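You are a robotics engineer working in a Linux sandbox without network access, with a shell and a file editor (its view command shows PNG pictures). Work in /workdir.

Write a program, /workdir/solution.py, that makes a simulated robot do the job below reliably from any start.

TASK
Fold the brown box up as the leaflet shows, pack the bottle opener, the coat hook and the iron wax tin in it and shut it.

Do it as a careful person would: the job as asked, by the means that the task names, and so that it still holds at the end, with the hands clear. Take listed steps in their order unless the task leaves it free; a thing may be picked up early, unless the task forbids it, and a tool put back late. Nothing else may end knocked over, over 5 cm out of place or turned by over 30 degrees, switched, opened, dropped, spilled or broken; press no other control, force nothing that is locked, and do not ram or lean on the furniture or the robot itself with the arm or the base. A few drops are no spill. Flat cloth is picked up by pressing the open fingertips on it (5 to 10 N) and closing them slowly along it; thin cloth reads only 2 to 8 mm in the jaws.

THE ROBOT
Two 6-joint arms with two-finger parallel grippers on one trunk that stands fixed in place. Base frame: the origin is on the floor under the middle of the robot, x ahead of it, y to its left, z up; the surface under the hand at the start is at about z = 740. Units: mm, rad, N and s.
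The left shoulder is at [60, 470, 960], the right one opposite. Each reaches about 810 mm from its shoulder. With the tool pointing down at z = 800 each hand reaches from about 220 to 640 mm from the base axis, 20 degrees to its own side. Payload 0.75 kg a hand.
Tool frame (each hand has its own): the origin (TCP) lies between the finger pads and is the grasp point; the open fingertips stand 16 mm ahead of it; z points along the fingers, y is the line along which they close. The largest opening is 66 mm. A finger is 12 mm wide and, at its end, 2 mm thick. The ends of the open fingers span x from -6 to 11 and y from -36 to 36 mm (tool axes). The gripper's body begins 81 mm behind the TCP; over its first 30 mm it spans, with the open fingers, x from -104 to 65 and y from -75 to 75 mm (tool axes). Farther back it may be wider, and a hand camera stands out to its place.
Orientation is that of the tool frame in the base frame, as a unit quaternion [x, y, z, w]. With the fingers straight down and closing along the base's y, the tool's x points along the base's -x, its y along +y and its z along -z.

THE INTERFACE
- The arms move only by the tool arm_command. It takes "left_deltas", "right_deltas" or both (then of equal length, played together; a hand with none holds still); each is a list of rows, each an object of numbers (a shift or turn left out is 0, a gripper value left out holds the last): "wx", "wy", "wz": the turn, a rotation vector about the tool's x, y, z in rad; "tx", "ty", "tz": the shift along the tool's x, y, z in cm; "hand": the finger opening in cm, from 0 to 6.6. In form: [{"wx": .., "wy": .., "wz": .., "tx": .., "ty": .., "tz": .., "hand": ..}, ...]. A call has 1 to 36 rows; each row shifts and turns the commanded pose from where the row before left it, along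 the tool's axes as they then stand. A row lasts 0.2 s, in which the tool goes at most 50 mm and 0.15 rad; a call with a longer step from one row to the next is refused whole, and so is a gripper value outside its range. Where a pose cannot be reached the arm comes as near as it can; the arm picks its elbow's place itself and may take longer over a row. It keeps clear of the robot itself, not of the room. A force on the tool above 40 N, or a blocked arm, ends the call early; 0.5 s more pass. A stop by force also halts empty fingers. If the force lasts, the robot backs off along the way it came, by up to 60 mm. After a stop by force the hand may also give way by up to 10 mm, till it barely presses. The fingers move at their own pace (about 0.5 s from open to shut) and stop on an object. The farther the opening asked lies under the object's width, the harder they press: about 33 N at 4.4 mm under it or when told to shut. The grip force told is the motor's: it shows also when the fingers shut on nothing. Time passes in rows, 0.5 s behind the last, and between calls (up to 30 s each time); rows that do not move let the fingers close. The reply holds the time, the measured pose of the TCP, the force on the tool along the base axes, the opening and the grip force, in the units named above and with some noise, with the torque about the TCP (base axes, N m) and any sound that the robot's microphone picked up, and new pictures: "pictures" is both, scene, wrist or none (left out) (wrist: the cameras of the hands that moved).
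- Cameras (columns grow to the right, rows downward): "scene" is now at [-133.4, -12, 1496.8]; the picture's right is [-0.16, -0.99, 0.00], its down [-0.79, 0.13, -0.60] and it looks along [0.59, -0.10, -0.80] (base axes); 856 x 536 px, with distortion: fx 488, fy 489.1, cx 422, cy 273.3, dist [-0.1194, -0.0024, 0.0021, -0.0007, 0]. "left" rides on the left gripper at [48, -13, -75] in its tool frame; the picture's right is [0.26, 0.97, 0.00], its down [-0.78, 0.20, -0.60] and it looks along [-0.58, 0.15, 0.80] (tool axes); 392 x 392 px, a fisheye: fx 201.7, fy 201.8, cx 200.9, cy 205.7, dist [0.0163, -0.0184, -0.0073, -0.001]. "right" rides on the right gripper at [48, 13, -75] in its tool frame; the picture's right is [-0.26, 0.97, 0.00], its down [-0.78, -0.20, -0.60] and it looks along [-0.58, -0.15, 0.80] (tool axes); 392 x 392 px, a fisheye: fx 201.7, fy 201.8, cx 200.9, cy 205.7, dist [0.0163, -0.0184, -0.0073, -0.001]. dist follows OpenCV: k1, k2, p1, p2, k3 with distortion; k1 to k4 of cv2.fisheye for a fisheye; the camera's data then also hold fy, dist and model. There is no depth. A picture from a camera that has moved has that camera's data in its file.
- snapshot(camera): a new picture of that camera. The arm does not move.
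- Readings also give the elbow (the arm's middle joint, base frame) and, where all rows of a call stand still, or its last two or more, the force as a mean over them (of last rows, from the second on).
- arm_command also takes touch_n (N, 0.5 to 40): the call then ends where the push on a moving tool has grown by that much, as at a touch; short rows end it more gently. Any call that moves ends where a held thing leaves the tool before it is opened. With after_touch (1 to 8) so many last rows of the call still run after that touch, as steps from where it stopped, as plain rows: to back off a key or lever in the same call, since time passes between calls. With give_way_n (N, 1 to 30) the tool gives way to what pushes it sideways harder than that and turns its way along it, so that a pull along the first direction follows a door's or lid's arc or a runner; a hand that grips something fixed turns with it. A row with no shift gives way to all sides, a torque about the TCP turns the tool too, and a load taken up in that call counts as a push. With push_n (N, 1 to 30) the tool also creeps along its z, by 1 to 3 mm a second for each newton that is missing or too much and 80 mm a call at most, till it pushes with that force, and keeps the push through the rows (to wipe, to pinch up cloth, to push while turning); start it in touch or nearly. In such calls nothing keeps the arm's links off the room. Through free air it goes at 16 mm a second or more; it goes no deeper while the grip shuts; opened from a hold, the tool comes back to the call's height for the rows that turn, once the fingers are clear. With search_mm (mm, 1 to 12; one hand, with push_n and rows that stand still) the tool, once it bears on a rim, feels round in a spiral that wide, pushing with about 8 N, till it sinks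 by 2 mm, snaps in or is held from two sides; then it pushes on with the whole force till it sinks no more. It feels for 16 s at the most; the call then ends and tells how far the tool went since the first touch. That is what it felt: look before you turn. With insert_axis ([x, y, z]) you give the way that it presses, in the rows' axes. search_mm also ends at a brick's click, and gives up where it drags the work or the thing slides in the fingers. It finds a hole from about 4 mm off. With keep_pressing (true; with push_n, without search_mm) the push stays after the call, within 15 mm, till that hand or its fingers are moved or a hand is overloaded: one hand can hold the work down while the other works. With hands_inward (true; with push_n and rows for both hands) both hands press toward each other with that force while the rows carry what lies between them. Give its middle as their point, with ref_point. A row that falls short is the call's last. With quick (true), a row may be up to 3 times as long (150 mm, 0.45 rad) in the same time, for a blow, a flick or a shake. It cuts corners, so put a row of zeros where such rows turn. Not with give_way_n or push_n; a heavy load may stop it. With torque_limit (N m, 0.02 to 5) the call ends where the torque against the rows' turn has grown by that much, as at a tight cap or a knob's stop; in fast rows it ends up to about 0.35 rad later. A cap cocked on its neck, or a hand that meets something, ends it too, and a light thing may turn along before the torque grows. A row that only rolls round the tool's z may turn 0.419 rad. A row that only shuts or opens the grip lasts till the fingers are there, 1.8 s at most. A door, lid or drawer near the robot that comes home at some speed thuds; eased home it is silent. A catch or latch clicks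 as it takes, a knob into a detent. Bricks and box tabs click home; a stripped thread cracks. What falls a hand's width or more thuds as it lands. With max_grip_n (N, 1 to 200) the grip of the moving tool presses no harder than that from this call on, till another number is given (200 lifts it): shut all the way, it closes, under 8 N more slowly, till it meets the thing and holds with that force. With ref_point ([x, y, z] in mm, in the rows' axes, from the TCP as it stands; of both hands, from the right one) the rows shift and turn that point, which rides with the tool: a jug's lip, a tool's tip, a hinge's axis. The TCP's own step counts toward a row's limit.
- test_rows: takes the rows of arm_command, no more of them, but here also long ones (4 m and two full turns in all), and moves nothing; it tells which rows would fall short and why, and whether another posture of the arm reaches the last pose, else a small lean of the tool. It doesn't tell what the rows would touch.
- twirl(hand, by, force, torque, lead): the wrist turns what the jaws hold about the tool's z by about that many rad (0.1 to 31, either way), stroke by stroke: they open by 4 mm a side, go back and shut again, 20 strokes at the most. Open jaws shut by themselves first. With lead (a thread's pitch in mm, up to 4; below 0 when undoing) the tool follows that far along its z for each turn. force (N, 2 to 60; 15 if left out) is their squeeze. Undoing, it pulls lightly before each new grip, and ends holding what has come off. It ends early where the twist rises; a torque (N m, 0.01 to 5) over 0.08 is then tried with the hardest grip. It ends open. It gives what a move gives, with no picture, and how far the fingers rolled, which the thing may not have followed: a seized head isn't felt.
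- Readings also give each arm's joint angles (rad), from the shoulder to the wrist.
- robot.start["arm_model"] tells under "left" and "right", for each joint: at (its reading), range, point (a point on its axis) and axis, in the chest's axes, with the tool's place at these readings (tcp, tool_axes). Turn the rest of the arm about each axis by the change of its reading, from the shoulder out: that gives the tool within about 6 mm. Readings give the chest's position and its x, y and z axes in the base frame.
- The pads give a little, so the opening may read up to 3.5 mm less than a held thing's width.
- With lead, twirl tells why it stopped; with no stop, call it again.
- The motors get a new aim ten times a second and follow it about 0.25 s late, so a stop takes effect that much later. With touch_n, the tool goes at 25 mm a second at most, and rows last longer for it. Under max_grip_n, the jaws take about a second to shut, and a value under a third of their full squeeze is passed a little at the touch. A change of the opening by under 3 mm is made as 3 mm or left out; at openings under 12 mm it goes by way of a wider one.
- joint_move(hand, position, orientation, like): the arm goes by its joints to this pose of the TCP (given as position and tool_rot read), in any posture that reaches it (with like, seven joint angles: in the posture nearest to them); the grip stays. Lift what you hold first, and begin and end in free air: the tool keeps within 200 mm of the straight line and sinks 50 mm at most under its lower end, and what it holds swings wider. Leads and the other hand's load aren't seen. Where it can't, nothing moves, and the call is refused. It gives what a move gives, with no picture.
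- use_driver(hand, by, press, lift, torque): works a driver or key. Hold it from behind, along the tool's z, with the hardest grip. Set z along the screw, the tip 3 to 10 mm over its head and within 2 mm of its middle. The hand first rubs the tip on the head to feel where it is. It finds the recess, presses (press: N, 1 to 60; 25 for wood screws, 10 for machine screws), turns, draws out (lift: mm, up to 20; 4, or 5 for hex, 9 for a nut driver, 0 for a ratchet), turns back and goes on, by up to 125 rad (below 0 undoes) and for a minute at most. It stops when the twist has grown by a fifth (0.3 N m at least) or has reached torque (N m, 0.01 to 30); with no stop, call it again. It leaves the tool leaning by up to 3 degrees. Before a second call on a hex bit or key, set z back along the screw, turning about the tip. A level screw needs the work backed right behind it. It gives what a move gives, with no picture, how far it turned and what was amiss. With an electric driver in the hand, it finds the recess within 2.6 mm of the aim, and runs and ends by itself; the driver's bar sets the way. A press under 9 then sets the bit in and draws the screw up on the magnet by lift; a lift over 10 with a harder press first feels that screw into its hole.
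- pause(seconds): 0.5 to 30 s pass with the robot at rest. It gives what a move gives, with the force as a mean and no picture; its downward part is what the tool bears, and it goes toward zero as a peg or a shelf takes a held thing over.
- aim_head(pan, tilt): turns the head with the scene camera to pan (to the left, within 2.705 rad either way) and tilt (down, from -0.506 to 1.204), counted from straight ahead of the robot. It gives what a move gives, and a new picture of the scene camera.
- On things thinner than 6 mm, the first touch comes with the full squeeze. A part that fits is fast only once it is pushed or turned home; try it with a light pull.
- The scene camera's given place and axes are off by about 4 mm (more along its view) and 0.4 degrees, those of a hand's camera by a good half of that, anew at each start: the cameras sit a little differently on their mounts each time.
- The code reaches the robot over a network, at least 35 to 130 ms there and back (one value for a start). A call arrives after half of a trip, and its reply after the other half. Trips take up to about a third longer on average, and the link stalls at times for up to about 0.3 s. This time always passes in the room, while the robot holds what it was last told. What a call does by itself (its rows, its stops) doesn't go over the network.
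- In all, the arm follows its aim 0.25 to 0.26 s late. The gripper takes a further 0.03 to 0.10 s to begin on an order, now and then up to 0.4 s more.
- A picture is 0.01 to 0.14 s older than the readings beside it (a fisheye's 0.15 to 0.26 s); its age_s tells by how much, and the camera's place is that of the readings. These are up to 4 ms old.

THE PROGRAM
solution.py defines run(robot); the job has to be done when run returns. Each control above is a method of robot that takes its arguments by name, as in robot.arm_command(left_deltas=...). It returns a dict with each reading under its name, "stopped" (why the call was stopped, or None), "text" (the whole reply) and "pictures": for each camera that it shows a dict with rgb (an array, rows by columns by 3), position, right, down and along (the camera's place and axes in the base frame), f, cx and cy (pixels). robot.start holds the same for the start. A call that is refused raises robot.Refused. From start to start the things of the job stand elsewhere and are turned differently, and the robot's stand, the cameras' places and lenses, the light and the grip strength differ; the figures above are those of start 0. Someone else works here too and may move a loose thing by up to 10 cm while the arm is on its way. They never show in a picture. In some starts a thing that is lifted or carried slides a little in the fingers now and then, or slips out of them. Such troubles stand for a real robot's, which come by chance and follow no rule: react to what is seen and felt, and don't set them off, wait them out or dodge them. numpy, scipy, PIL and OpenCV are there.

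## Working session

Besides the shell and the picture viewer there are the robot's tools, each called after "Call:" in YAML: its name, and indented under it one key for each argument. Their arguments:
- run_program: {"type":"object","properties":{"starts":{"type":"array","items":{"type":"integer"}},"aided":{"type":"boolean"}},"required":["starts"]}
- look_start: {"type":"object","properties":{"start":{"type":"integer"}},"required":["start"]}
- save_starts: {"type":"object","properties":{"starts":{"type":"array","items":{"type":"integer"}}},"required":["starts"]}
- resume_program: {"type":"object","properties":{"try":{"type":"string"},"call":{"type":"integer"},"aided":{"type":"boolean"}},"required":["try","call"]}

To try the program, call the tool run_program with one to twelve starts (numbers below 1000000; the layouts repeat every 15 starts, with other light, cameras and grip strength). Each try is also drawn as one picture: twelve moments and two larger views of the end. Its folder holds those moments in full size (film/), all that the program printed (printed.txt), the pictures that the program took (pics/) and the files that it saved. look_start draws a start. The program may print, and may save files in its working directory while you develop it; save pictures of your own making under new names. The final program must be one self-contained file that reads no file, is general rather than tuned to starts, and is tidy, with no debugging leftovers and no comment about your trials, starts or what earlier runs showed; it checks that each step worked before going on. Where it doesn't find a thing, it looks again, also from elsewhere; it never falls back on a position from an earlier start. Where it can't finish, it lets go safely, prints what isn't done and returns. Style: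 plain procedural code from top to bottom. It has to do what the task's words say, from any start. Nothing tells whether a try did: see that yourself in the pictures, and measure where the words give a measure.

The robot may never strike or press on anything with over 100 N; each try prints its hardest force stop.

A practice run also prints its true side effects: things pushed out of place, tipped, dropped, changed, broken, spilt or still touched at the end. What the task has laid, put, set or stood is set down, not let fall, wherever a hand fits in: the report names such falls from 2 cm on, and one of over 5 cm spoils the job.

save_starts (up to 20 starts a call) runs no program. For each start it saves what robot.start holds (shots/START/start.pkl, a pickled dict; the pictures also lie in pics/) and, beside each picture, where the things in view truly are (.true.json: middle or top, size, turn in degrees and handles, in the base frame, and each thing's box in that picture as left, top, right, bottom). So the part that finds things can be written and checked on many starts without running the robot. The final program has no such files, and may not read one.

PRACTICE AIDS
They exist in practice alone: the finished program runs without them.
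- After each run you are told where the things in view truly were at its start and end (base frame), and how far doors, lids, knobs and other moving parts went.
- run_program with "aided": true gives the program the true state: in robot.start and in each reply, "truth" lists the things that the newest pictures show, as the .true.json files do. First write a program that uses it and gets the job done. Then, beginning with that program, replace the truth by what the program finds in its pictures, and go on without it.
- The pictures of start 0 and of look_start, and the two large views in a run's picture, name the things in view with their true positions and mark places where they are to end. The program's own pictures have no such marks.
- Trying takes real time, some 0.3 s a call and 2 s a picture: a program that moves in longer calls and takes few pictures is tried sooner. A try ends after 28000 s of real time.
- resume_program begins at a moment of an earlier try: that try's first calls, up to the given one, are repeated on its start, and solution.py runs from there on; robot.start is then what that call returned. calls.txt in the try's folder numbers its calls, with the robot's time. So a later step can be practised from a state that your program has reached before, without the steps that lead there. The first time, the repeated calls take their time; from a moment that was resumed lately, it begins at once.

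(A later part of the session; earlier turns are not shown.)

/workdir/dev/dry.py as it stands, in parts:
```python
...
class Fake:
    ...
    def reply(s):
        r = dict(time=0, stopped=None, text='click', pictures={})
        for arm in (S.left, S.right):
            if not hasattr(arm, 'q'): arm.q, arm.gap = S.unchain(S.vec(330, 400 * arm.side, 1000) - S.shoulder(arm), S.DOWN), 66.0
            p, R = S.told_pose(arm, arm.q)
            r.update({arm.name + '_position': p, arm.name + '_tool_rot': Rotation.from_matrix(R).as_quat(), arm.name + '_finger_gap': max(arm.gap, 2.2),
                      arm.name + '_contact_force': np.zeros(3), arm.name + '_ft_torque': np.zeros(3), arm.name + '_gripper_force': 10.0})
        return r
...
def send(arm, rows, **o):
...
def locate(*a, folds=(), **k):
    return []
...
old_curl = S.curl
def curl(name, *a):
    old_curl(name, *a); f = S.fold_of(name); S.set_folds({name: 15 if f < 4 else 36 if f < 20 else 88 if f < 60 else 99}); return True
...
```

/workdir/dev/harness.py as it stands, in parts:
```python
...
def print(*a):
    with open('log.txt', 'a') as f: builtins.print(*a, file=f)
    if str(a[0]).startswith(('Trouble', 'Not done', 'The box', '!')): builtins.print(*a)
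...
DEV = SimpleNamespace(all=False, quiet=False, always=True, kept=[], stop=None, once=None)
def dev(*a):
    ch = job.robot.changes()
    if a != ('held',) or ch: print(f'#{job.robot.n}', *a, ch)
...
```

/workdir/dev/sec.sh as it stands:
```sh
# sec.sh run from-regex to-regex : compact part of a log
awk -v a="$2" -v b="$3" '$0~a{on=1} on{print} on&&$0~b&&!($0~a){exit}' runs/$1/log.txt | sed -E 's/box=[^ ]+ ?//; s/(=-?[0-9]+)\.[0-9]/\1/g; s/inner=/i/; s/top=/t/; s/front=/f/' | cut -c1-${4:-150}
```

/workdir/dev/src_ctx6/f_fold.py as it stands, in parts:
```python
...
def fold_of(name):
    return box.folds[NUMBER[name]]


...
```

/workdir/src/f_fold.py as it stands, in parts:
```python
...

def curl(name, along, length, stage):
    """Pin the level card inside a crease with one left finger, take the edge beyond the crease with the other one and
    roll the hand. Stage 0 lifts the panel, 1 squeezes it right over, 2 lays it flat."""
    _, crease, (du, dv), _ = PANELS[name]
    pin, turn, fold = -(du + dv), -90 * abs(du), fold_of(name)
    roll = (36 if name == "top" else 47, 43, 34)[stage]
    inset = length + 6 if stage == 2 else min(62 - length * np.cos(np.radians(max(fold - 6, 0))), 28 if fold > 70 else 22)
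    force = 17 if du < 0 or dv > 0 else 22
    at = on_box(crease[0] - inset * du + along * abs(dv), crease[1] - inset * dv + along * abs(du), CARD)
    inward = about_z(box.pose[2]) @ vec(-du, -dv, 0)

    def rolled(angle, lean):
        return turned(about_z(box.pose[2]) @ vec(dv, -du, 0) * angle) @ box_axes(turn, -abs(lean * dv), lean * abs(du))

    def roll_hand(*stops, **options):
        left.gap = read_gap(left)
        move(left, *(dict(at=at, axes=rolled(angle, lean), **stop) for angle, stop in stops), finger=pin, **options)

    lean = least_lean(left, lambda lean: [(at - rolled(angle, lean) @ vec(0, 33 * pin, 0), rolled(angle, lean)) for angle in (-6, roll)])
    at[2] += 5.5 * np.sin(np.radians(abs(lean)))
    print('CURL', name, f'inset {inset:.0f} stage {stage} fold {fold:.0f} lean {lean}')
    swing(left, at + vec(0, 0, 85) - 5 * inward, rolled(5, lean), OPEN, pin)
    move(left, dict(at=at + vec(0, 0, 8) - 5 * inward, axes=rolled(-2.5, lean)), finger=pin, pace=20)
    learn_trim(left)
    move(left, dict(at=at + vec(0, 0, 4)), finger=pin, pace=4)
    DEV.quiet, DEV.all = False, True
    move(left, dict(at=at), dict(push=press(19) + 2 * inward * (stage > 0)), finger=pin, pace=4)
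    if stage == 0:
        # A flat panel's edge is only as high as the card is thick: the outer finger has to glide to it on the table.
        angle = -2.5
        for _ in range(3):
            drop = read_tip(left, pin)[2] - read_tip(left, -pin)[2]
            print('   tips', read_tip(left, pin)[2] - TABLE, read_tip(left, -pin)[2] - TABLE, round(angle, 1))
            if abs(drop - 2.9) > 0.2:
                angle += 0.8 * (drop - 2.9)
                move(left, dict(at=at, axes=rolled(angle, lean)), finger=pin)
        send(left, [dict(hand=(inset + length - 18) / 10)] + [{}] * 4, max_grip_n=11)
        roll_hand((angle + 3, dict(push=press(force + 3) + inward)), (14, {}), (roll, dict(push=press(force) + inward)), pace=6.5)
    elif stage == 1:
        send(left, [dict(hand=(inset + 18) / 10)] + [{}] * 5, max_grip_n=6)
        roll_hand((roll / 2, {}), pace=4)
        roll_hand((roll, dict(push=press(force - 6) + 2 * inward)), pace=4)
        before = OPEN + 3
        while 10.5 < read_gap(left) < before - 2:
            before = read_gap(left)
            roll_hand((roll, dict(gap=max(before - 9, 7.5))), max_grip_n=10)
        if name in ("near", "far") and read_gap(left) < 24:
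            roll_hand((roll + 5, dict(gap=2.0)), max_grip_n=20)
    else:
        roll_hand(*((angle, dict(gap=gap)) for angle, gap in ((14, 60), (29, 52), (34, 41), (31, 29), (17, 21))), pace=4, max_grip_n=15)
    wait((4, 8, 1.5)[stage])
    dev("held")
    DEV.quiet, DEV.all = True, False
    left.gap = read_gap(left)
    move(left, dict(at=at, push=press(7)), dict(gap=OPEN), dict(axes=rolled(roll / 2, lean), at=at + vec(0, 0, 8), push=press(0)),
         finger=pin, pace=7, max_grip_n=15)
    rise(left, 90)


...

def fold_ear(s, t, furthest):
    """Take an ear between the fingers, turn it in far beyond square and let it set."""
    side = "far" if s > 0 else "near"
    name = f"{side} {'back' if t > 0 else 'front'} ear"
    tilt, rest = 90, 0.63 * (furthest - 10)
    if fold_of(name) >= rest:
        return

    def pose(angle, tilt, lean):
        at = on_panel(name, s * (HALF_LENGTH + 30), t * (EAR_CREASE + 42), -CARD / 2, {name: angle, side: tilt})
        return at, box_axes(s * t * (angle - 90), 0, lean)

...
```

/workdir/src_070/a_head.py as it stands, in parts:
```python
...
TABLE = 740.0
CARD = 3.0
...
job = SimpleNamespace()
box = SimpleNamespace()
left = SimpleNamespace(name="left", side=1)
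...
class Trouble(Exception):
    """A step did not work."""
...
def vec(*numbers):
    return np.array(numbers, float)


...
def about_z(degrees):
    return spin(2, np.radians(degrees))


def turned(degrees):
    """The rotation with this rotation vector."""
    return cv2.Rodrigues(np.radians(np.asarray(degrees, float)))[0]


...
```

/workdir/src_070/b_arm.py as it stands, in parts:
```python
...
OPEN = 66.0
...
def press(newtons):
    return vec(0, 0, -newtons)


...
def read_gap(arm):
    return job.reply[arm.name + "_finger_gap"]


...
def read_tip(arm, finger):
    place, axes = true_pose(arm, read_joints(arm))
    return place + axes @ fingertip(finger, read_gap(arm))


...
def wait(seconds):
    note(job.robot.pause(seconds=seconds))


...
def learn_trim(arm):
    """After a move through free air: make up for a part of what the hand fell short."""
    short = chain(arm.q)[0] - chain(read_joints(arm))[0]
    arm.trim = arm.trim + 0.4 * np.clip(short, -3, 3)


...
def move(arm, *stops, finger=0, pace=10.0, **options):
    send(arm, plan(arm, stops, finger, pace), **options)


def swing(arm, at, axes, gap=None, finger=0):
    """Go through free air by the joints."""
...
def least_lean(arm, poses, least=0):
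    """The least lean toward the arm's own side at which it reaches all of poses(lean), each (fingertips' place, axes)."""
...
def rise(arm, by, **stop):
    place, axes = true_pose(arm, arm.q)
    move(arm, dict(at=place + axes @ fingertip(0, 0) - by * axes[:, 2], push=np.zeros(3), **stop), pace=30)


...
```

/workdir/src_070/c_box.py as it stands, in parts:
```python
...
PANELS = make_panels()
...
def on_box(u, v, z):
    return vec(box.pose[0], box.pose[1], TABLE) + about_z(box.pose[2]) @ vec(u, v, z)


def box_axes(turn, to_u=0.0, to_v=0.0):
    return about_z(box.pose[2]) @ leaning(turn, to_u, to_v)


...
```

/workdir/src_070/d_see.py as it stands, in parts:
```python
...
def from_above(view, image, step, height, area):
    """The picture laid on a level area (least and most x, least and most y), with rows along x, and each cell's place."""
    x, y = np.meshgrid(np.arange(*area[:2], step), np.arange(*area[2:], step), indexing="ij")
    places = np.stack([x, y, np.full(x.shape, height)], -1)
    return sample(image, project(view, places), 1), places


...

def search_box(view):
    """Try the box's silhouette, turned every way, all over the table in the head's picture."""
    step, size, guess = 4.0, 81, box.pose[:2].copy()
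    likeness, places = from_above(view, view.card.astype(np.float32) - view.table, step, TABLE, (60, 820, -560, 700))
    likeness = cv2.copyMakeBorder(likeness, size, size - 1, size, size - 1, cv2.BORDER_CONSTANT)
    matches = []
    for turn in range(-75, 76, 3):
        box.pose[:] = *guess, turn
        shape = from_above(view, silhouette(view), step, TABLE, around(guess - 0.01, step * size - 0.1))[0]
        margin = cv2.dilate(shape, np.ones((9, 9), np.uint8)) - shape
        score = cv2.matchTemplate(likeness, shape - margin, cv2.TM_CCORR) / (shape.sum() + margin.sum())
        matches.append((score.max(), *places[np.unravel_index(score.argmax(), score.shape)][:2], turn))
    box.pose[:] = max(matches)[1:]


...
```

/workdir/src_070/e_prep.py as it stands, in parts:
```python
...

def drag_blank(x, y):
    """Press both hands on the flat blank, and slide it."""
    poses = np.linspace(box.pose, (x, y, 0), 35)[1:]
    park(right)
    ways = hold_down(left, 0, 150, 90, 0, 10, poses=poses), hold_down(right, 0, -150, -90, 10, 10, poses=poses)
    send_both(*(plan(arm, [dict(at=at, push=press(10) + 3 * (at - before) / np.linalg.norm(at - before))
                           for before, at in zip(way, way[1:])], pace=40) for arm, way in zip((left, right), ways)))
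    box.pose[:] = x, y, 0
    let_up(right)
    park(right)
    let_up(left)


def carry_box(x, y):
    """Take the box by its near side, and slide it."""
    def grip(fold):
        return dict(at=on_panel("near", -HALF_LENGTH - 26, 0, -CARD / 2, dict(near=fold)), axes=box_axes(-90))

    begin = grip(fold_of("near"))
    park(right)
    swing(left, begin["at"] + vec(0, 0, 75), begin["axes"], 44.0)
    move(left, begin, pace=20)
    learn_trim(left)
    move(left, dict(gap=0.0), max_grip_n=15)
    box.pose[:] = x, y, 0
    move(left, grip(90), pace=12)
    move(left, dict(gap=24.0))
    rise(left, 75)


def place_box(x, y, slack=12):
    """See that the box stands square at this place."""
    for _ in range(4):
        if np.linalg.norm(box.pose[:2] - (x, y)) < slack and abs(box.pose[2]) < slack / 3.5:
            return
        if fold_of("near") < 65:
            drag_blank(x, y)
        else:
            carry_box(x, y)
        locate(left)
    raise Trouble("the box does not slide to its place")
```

Call:
run_program:
  starts: [19,22]
  aided: true

```text
start 19: the program crashed; ended at 209 s after 143 calls; force stops 0; side effects: none; picture: runs/075_start19/film.png
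truly, at the start (base frame, mm): brown box middle [441.0, 74.0, 741.0], turned 15.0 degrees; bottle opener middle [479.0, -175.0, 748.0], turned 7.0 degrees; brown box inside top [441.0, 76.0, 743.0], turned 15.0 degrees; coat hook middle [613.0, -243.0, 749.0], turned 113.0 degrees; iron wax tin middle [413.0, -295.0, 749.0], turned 102.0 degrees; brown box left back ear middle [303.0, 142.0, 741.0], turned to 0.0 degrees (shut 90.0, open 0.0); brown box left side middle [329.0, 44.0, 741.0], turned to 0.0 degrees (shut 90.0, open 0.0); brown box back wall middle [415.0, 172.0, 741.0], turned to -0.0 degrees (shut 90.0, open 0.0); brown box left lid wing middle [288.0, 241.0, 741.0], turned to 0.0 degrees (shut 90.0, open 0.0); brown box left front ear middle [356.0, -55.0, 741.0], turned to -0.0 degrees (shut 90.0, open 0.0); brown box lid middle [391.0, 265.0, 741.0], turned to 0.0 degrees (shut 90.0, open 0.0); brown box front wall middle [467.0, -24.0, 741.0], turned to -0.0 degrees (shut 90.0, open 0.0); brown box wall top middle [475.0, -51.0, 741.0], turned to -0.0 degrees (shut 90.0, open 0.0); brown box right back ear middle [528.0, 201.0, 741.0], turned to 0.0 degrees (shut 90.0, open 0.0); brown box right side middle [554.0, 104.0, 741.0], turned to 0.0 degrees (shut 90.0, open 0.0); brown box inner wall middle [482.0, -77.0, 741.0], turned to -0.0 degrees (shut 90.0, open 0.0)
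truly, at the end (base frame, mm): brown box middle [391.0, 76.0, 742.0], turned 4.0 degrees; bottle opener middle [479.0, -175.0, 748.0], turned 7.0 degrees; brown box inside top [391.0, 78.0, 743.0], turned 4.0 degrees; coat hook middle [613.0, -243.0, 749.0], turned 113.0 degrees; iron wax tin middle [413.0, -295.0, 749.0], turned 102.0 degrees; brown box lid middle [376.0, 273.0, 741.0], turned to 0.0 degrees (shut 90.0, open 0.0); brown box back wall middle [384.0, 177.0, 742.0], turned to -0.0 degrees (shut 90.0, open 0.0); brown box right lid wing middle [481.0, 284.0, 742.0], turned to 0.2 degrees (shut 90.0, open 0.0); brown box left lid wing middle [271.0, 268.0, 742.0], turned to 0.2 degrees (shut 90.0, open 0.0); brown box right back ear middle [499.0, 185.0, 742.0], turned to 0.0 degrees (shut 90.0, open 0.0); brown box left back ear middle [268.0, 167.0, 742.0], turned to 0.0 degrees (shut 90.0, open 0.0); brown box lid flap middle [369.0, 364.0, 742.0], turned to 0.0 degrees (shut 90.0, open 0.0); brown box right side middle [507.0, 85.0, 742.0], turned to 0.0 degrees (shut 90.0, open 0.0); brown box left side middle [276.0, 67.0, 742.0], turned to 0.0 degrees (shut 90.0, open 0.0); brown box front wall middle [399.0, -25.0, 742.0], turned to 0.0 degrees (shut 90.0, open 0.0); brown box right front ear middle [515.0, -17.0, 742.0], turned to 0.0 degrees (shut 90.0, open 0.0)
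truly, parts that move: brown box left back ear turns from 90 (shut) to 0 (open) degrees: 0 at the start, 0 to 0 on the way, 0 at the end; brown box left side turns from 90 (shut) to 0 (open) degrees: 0 at the start, 0 to 0 on the way, 0 at the end; brown box back wall turns from 90 (shut) to 0 (open) degrees: -0 at the start, -0.1 to -0 on the way, -0 at the end; brown box left lid wing turns from 90 (shut) to 0 (open) degrees: 0 at the start, 0 to 0.2 on the way, 0.2 at the end; brown box left front ear turns from 90 (shut) to 0 (open) degrees: -0 at the start, -0 to -0 on the way, 0 at the end; brown box lid turns from 90 (shut) to 0 (open) degrees: 0 at the start, 0 to 0.1 on the way, 0 at the end; brown box front wall turns from 90 (shut) to 0 (open) degrees: -0 at the start, -0 to -0 on the way, 0 at the end; brown box wall top turns from 90 (shut) to 0 (open) degrees: -0 at the start, -0.1 to -0 on the way, -0.1 at the end
Traceback (most recent call last):
  File "solution.py", line 1401, in run
    place_box(385, 70, 14)
    ~~~~~~~~~^^^^^^^^^^^^^
  File "solution.py", line 725, in place_box
    raise Trouble("the box does not slide to its place")
<run_path>.Trouble: the box does not slide to its place

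start 22: the program ran to its end; ended at 198 s after 166 calls; force stops 0; side effects: none; picture: runs/075_start22/film.png
truly, at the start (base frame, mm): brown box middle [323.0, 109.0, 741.0], turned 2.0 degrees; bottle opener middle [255.0, -104.0, 748.0], turned 165.0 degrees; brown box inside top [323.0, 111.0, 743.0], turned 2.0 degrees; coat hook middle [462.0, -233.0, 749.0], turned 172.0 degrees; iron wax tin middle [338.0, -226.0, 749.0], turned -113.0 degrees; brown box left side middle [207.0, 106.0, 741.0], turned to 0.0 degrees (shut 90.0, open 0.0); brown box back wall middle [320.0, 211.0, 741.0], turned to -0.0 degrees (shut 90.0, open 0.0); brown box front wall middle [326.0, 8.0, 741.0], turned to -0.0 degrees (shut 90.0, open 0.0); brown box left back ear middle [204.0, 206.0, 741.0], turned to 0.0 degrees (shut 90.0, open 0.0); brown box left front ear middle [211.0, 3.0, 741.0], turned to -0.0 degrees (shut 90.0, open 0.0); brown box wall top middle [327.0, -20.0, 741.0], turned to -0.0 degrees (shut 90.0, open 0.0); brown box inner wall middle [328.0, -47.0, 741.0], turned to -0.0 degrees (shut 90.0, open 0.0); brown box right side middle [439.0, 113.0, 741.0], turned to 0.0 degrees (shut 90.0, open 0.0); brown box right back ear middle [436.0, 214.0, 741.0], turned to 0.0 degrees (shut 90.0, open 0.0); brown box right front ear middle [442.0, 11.0, 741.0], turned to -0.0 degrees (shut 90.0, open 0.0); brown box lid middle [317.0, 306.0, 741.0], turned to 0.0 degrees (shut 90.0, open 0.0)
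truly, at the end (base frame, mm): brown box middle [385.0, 76.0, 742.0], turned 0.0 degrees; bottle opener middle [255.0, -104.0, 748.0], turned 165.0 degrees; brown box inside top [385.0, 78.0, 743.0], turned 0.0 degrees; coat hook middle [462.0, -233.0, 749.0], turned 172.0 degrees; iron wax tin middle [338.0, -226.0, 749.0], turned -113.0 degrees; brown box left lid wing middle [278.0, 276.0, 742.0], turned to 0.2 degrees (shut 90.0, open 0.0); brown box lid middle [384.0, 274.0, 742.0], turned to 0.0 degrees (shut 90.0, open 0.0); brown box left back ear middle [268.0, 176.0, 742.0], turned to 0.1 degrees (shut 90.0, open 0.0); brown box lid flap middle [383.0, 365.0, 742.0], turned to 0.1 degrees (shut 90.0, open 0.0); brown box back wall middle [384.0, 178.0, 742.0], turned to -0.0 degrees (shut 90.0, open 0.0); brown box right lid wing middle [489.0, 278.0, 742.0], turned to 0.2 degrees (shut 90.0, open 0.0); brown box left side middle [269.0, 76.0, 742.0], turned to 0.1 degrees (shut 90.0, open 0.0); brown box right back ear middle [500.0, 178.0, 742.0], turned to 0.0 degrees (shut 90.0, open 0.0); brown box right side middle [501.0, 77.0, 742.0], turned to 0.0 degrees (shut 90.0, open 0.0); brown box left front ear middle [270.0, -27.0, 742.0], turned to 0.0 degrees (shut 90.0, open 0.0); brown box front wall middle [386.0, -25.0, 742.0], turned to 0.0 degrees (shut 90.0, open 0.0)
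truly, parts that move: brown box left side turns from 90 (shut) to 0 (open) degrees: 0 at the start, 0 to 0.1 on the way, 0.1 at the end; brown box back wall turns from 90 (shut) to 0 (open) degrees: -0 at the start, -0.1 to 0.1 on the way, -0 at the end; brown box front wall turns from 90 (shut) to 0 (open) degrees: -0 at the start, -0 to -0 on the way, 0 at the end; brown box left back ear turns from 90 (shut) to 0 (open) degrees: 0 at the start, 0 to 0.1 on the way, 0.1 at the end; brown box left front ear turns from 90 (shut) to 0 (open) degrees: -0 at the start, -0 to -0 on the way, 0 at the end; brown box wall top turns from 90 (shut) to 0 (open) degrees: -0 at the start, -0.2 to -0 on the way, -0.1 at the end; brown box inner wall turns from 90 (shut) to 0 (open) degrees: -0 at the start, -0 to 0.2 on the way, 0.1 at the end; brown box right side turns from 90 (shut) to 0 (open) degrees: 0 at the start, 0 to 0 on the way, 0 at the end
```

```bash
cd /workdir; for s in 19 22; do grep -A60 SWEEP runs/075_start$s/log.txt | sed 's/pin //;s/out //;s/drop //' > /tmp/s$s; done; paste /tmp/s19 /tmp/s22 | expand -t 44
```

```text
                                            SWEEP flap
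                                              -1.0 1.37 1.18 0.19 F 12 M -0.40
                                              -1.6 1.53 0.49 1.04 F 8 M -0.32
                                              -2.2 1.72 0.13 1.59 F 6 M -0.22
                                              -2.9 1.70 -0.30 2.00 F 7 M -0.25
                                              -3.5 1.39 -1.30 2.69 F 7 M -0.24
                                              -4.1 1.49 -1.76 3.26 F 8 M 0.11
                                              -4.8 2.30 -1.76 4.06 F 13 M 0.45
                                              -5.4 2.70 -1.77 4.47 F 17 M 0.58
                                              -6.0 3.20 -1.97 5.16 F 28 M 1.01
                                              -5.4 3.23 -1.80 5.03 F 17 M 0.56
                                              -4.8 2.66 -1.68 4.34 F 11 M 0.33
                                              -4.1 2.07 -1.57 3.64 F 5 M 0.07
                                              -3.5 1.63 -1.35 2.98 F 5 M -0.22
                                              -2.9 1.49 -0.80 2.29 F 6 M -0.22
                                              -2.2 1.56 -0.06 1.62 F 5 M -0.19
                                              -1.6 1.40 0.33 1.07 F 11 M -0.40
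                                              -1.0 1.36 1.27 0.09 F 16 M -0.60
                                            SWEEP far wing
                                              -1.0 1.30 0.03 1.27 F 20 M -0.70
                                              -1.6 1.30 -0.64 1.93 F 21 M -0.71
                                              -2.2 1.25 -1.14 2.40 F 21 M -0.70
                                              -2.9 1.19 -1.77 2.96 F 22 M -0.13
                                              -3.5 1.57 -1.69 3.26 F 22 M 0.62
                                              -4.1 2.28 -1.69 3.96 F 23 M 0.66
                                              -4.8 2.95 -1.65 4.60 F 23 M 0.70
                                              -5.4 3.48 -1.66 5.15 F 24 M 0.66
                                              -6.0 4.00 -1.69 5.69 F 24 M 0.69
                                              -5.4 3.84 -1.42 5.26 F 15 M 0.31
                                              -4.8 3.38 -1.45 4.84 F 14 M 0.31
                                              -4.1 2.19 -1.64 3.82 F 13 M 0.29
                                              -3.5 1.67 -1.62 3.29 F 11 M 0.26
                                              -2.9 1.54 -1.49 3.02 F 13 M -0.32
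                                              -2.2 1.45 -0.93 2.39 F 10 M -0.48
                                              -1.6 1.55 0.19 1.36 F 10 M -0.48
                                              -1.0 1.53 0.91 0.61 F 10 M -0.46
                                            SWEEP near wing
                                              -1.0 2.18 1.66 0.52 F 7 M -0.28
                                              -1.6 2.16 0.97 1.19 F 8 M -0.27
                                              -2.2 2.06 0.28 1.78 F 7 M -0.28
                                              -2.9 2.20 -0.35 2.56 F 10 M -0.03
                                              -3.5 2.48 -0.43 2.91 F 14 M 0.51
                                              -4.1 3.26 -0.51 3.77 F 15 M 0.58
                                              -4.8 4.04 -0.50 4.55 F 19 M 0.70
                                              -5.4 5.12 -0.39 5.51 F 23 M 0.88
                                              -6.0 5.57 -0.46 6.03 F 25 M 1.06
                                              -5.4 5.18 -0.52 5.70 F 24 M 0.79
                                              -4.8 3.76 -0.62 4.38 F 30 M 0.94
                                              -4.1 2.95 -0.54 3.49 F 25 M 0.74
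                                              -3.5 2.21 -0.51 2.72 F 22 M 0.62
                                              -2.9 2.02 -0.51 2.53 F 22 M 0.55
                                              -2.2 1.76 -0.02 1.77 F 24 M -0.88
                                              -1.6 1.92 0.91 1.01 F 20 M -0.70
                                              -1.0 1.84 1.50 0.34 F 19 M -0.67
```

```bash
cd /workdir; tail -7 runs/075_start19/log.txt | cut -c1-150; for s in 15 16 19 22 23; do sh dev/sec.sh 074_start$s 'MARK 3' 'CURL' 100 | grep seen | cut -c1-60; echo; done;  for s in 15 16 19 22 23; do sh dev/sec.sh 074_start$s 'MARK 6' 'MARK 7' 120 | grep -E '^ [0-9]+[rl] ' | awk '{printf "%s ", $0}' | grep -oE ' t[0-9]+|click|left the tool| i[0-9]+' | tr -d '\n'; echo; done
```

```text
#81 survey 2.7 [-0.5  0.1  0.1  1.3 -1.3  0.2 -1.  -2.1  1.4  0.  -0.  -0.1 -1.5  4.6 -0.2  0.1  0.1] [444.8  70.8  14.9] 1554 
#83 seen 325 0.010 0.97 [444.7  70.6  14.9] 
MARK 3 call=83 t=101 
#98 seen 329 0.008 0.96 [399.9  70.5   8.1] box=397,74,1/8/0
#113 seen 341 0.009 0.96 [401.3  70.8   6.6] box=398,74,1/7/0
#128 seen 344 0.008 0.96 [401.9  70.    6.3] box=399,73,1/6/0
#143 seen 315 0.008 0.96 [394.4  72.6   4.5] box=391,76,1/4/0
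#86 seen 430 0.010 0.98 [436.5  12.7  -0. ] near:0.6 
#101 seen 371 0.013 0.96 [401.4 175.2  -0.8] 
#116 seen 381 0.012 0.96 [391.7 191.3   0.3] 

#84 seen 334 0.002 0.97 [426.1 106.7  31.1] near:0.9 
#99 seen 268 0.003 0.98 [400.6 179.6   5.4] 
#114 seen 266 0.003 0.98 [396.8 189.3   0.9] 

#86 seen 444 0.012 0.97 [444.5  70.5  14.8] near:0.5 
#101 seen 332 0.009 0.97 [400.3 177.8   2.8] 
#116 seen 317 0.009 0.97 [392.6 193.5   0.3] 

#85 seen 423 0.003 0.88 [321.1 108.8   2.3] near:13.8 
#100 seen 316 0.005 0.97 [392.  183.3   0.7] 

#84 seen 535 0.013 0.97 [441.8 159.5   0.5] near:0.4 
#99 seen 340 0.010 0.96 [394.5 188.3  -0.4] 

 i15 t26 i18 t44 i17 t67 t90 i20 t97 i35left the tool i36 i55 i59 t97 i63 t96 i64 t95 i89 t78 i95 t74 i98 t72 i109 t70 i101 t78 i99 t80clickclick i96 t84 i95
 i7 t31 i11 t50 t72 t94 i15 t98 i34 i53left the tool i60 t96 i63 t95 i65 t94 i67 t93 i87 t80 i90 t77 i105 t70 i106 t68 i109 t70 i100 t80clickclick i98
 i7 t33 i11 t51 t72 t93 i18 t98 i35left the tool i53left the tool i60 t96 i63 t95 i87 t79 i92 t75 i107 t70 i106 t74 i99 t80clickclick i98
 i9 t32 i10 t51 t72 t93 i16 t98 i39 t97left the tool i57 t98left the tool i61 t96 i89 t78 i93 t74 i106 t69 i108 i109 i100 t79clickclick i99 i98
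 i9 t30 i11 t49 i10 t71 t95 i19 t97 i34left the tool i36 i56 i61 t96 i88 t79 i91 t76 i106 t69 i108 i109 i99 t80clickclick i97
```

```bash
cd /workdir; python3 - <<'E'
p='src/f_fold.py'; s=open(p).read()
i=s.index('def curl('); j=s.index('def fold_ear(')
s=s[:i]+'''def curl(name, along, length, stage):
    """Pin the level card inside a crease with one left finger, take the edge beyond the crease with the other one and
    roll the hand. Stage 0 lifts the panel, 1 squeezes it right over, 2 lays it flat."""
    _, crease, (du, dv), _ = PANELS[name]
    pin, turn, fold = -(du + dv), -90 * abs(du), fold_of(name)
    roll, force = (36 if name == "top" else 47, 43, 34)[stage], 18 if du < 0 or dv > 0 else 22
    inset = length + 6 if stage == 2 else min(62 - length * np.cos(np.radians(max(fold - 6, 0))), 28 if fold > 70 else 22)
    at = on_box(crease[0] - inset * du + along * abs(dv), crease[1] - inset * dv + along * abs(du), CARD)
    inward, axis = about_z(box.pose[2]) @ vec(-du, -dv, 0), about_z(box.pose[2]) @ vec(dv, -du, 0)

    def rolled(angle, lean):
        return turned(axis * angle) @ box_axes(turn, -abs(lean * dv), lean * abs(du))

    def roll_hand(*stops, **options):
        left.gap = read_gap(left)
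        move(left, *(dict(at=at, axes=rolled(angle, lean), **stop) for angle, stop in stops), finger=pin, **options)

    lean = least_lean(left, lambda lean: [(at - rolled(angle, lean) @ vec(0, 33 * pin, 0), rolled(angle, lean)) for angle in (-6, roll + 5)])
    at[2] += 5.5 * np.sin(np.radians(abs(lean)))
    print('CURL', name, f'inset {inset:.0f} stage {stage} fold {fold:.0f} lean {lean}')
    swing(left, at + vec(0, 0, 85) - 5 * inward, rolled(5, lean), OPEN, pin)
    move(left, dict(at=at + vec(0, 0, 8) - 5 * inward, axes=rolled(-1, lean)), finger=pin, pace=20)
    learn_trim(left)
    move(left, dict(at=at + vec(0, 0, 4)), finger=pin, pace=4)
    DEV.quiet, DEV.all = False, True
    move(left, dict(at=at), dict(push=press(20) + 2 * inward * (stage > 0)), finger=pin, pace=4)
    if stage == 0:
        # A flat panel's edge is only as high as the card is thick: the outer finger is lowered till the table bears it.
        torques = []
        for angle in np.arange(-1.6, -5.5, -0.4 if fold < 15 else -4):
            move(left, dict(at=at, axes=rolled(angle, lean)), finger=pin)
            torques.append(axis @ job.reply["left_ft_torque"])
            if torques[-1] - min(torques[-3:]) > 0.22 and read_tip(left, pin)[2] - read_tip(left, -pin)[2] > 2:
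                break
        print('   tips', read_tip(left, pin)[2] - TABLE, read_tip(left, -pin)[2] - TABLE, f'{angle:.1f}/{torques[-1] - min(torques[-3:]):.2f}')
        # The fingers close no farther than the roll needs, lest the inner one slide into the crease.
        send(left, [dict(hand=(length + 2 + inset / 4 - max(fold, 0) / 6) / 10)] + [{}] * 4, max_grip_n=11)
        roll_hand((angle + 1.5, dict(push=press(force + 3) + inward)), pace=1)
        roll_hand((14, {}), (roll, dict(push=press(force) + inward)), pace=6)
    elif stage == 1:
        send(left, [dict(hand=(inset + 18) / 10)] + [{}] * 5, max_grip_n=6)
        roll_hand((roll / 2, {}), pace=4)
        roll_hand((roll, dict(push=press(force - 6) + 2 * inward)), pace=4)
        before = OPEN + 3
        while 10.5 < read_gap(left) < before - 2:
            before = read_gap(left)
            roll_hand((roll, dict(gap=max(before - 9, 7.5))), max_grip_n=10)
        if name in ("near", "far") and read_gap(left) < 24:
            roll_hand((roll + 5, dict(gap=2.0)), max_grip_n=20 if inset < 25 else 12)
    else:
        roll_hand(*((angle, dict(gap=gap)) for angle, gap in ((14, 60), (29, 52), (34, 41), (31, 29), (17, 21))), pace=4, max_grip_n=15)
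    wait((4, 8, 1.5)[stage])
    dev("held")
    DEV.quiet, DEV.all = True, False
    left.gap = read_gap(left)
    move(left, dict(at=at, push=press(7)), dict(gap=OPEN), dict(axes=rolled(roll / 2, lean), at=at + vec(0, 0, 8), push=press(0)),
         finger=pin, pace=7, max_grip_n=15)
    rise(left, 90)


def fold_over(name, along, length, goal, place):
    """With the box at this place, curl a panel in strokes till it stays folded by `goal` degrees."""
    for stroke in range(12):
        if fold_of(name) < goal:
            locate(left, folds=[name])
        fold = fold_of(name)
        if fold >= goal - max(stroke - 5, 0) * (goal > 50):
            return
        place_box(*place, 28 if stroke else 14)
        curl(name, along + 4 * ((stroke + 1) % 3 - 1), length, int(fold > 30 and goal > 50) + int(fold > 62 and "wing" in name))
    raise Trouble(f"the {name} panel does not stay folded")


'''+s[j:]
open(p,'w').write(s)

p='src/e_prep.py'; s=open(p).read()
s=s.replace('''def drag_blank(x, y):''','''def drag_blank(goal):''').replace('poses = np.linspace(box.pose, (x, y, 0), 35)[1:]','poses = np.linspace(box.pose, goal, 35)[1:]')
s=s.replace('def carry_box(x, y):','def carry_box(goal):').replace('box.pose[:] = x, y, 0','box.pose[:] = goal')
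i=s.index('def place_box(')
s=s[:i]+'''def place_box(x, y, slack=12):
    """See that the box stands square at this place."""
    for attempt in range(5):
        miss = vec(x, y, 0) - box.pose
        if np.linalg.norm(miss[:2]) < slack + 2 * attempt and abs(miss[2]) < (slack + 2 * attempt) / 3.5:
            return
        slide = drag_blank if fold_of("near") < 65 else carry_box
        slide(vec(x, y, 0) + 0.6 * (attempt > 1) * np.clip(miss, (-15, -15, -5), (15, 15, 5)))
        locate(left)
    raise Trouble("the box does not slide to its place")
'''
open(p,'w').write(s)

p='src/d_see.py'; s=open(p).read()
s=s.replace('''def search_box(view):
    """Try the box's silhouette, turned every way, all over the table in the head's picture."""
    step, size, guess = 4.0, 81, box.pose[:2].copy()
    likeness, places = from_above(view, view.card.astype(np.float32) - view.table, step, TABLE, (60, 820, -560, 700))
    likeness = cv2.copyMakeBorder(likeness, size, size - 1, size, size - 1, cv2.BORDER_CONSTANT)
''','''def search_box(view):
    """Try the box's silhouette, turned every way, all over the table in the head's picture."""
    step, size, guess = 4.0, 81, box.pose[:2].copy()
    likeness, places = from_above(view, view.card.astype(np.float32) - view.table, step, TABLE, (60, 820, -360, 700))
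    likeness = cv2.copyMakeBorder(likeness, size, size - 1, size, size - 1, cv2.BORDER_CONSTANT)
''')
open(p,'w').write(s)
E
echo 'def run(robot):
    begin(robot); work(0)' > dev/x.py; sh dev/mk.sh; python3 dev/dry.py 2>&1 | grep -E 'TROUBLE|curl|Error' | cut -c1-130 | head
```

```text
left curl:784 rail~floor=9 rail~table=12
left curl:784 rail~floor=9 rail~table=12
```

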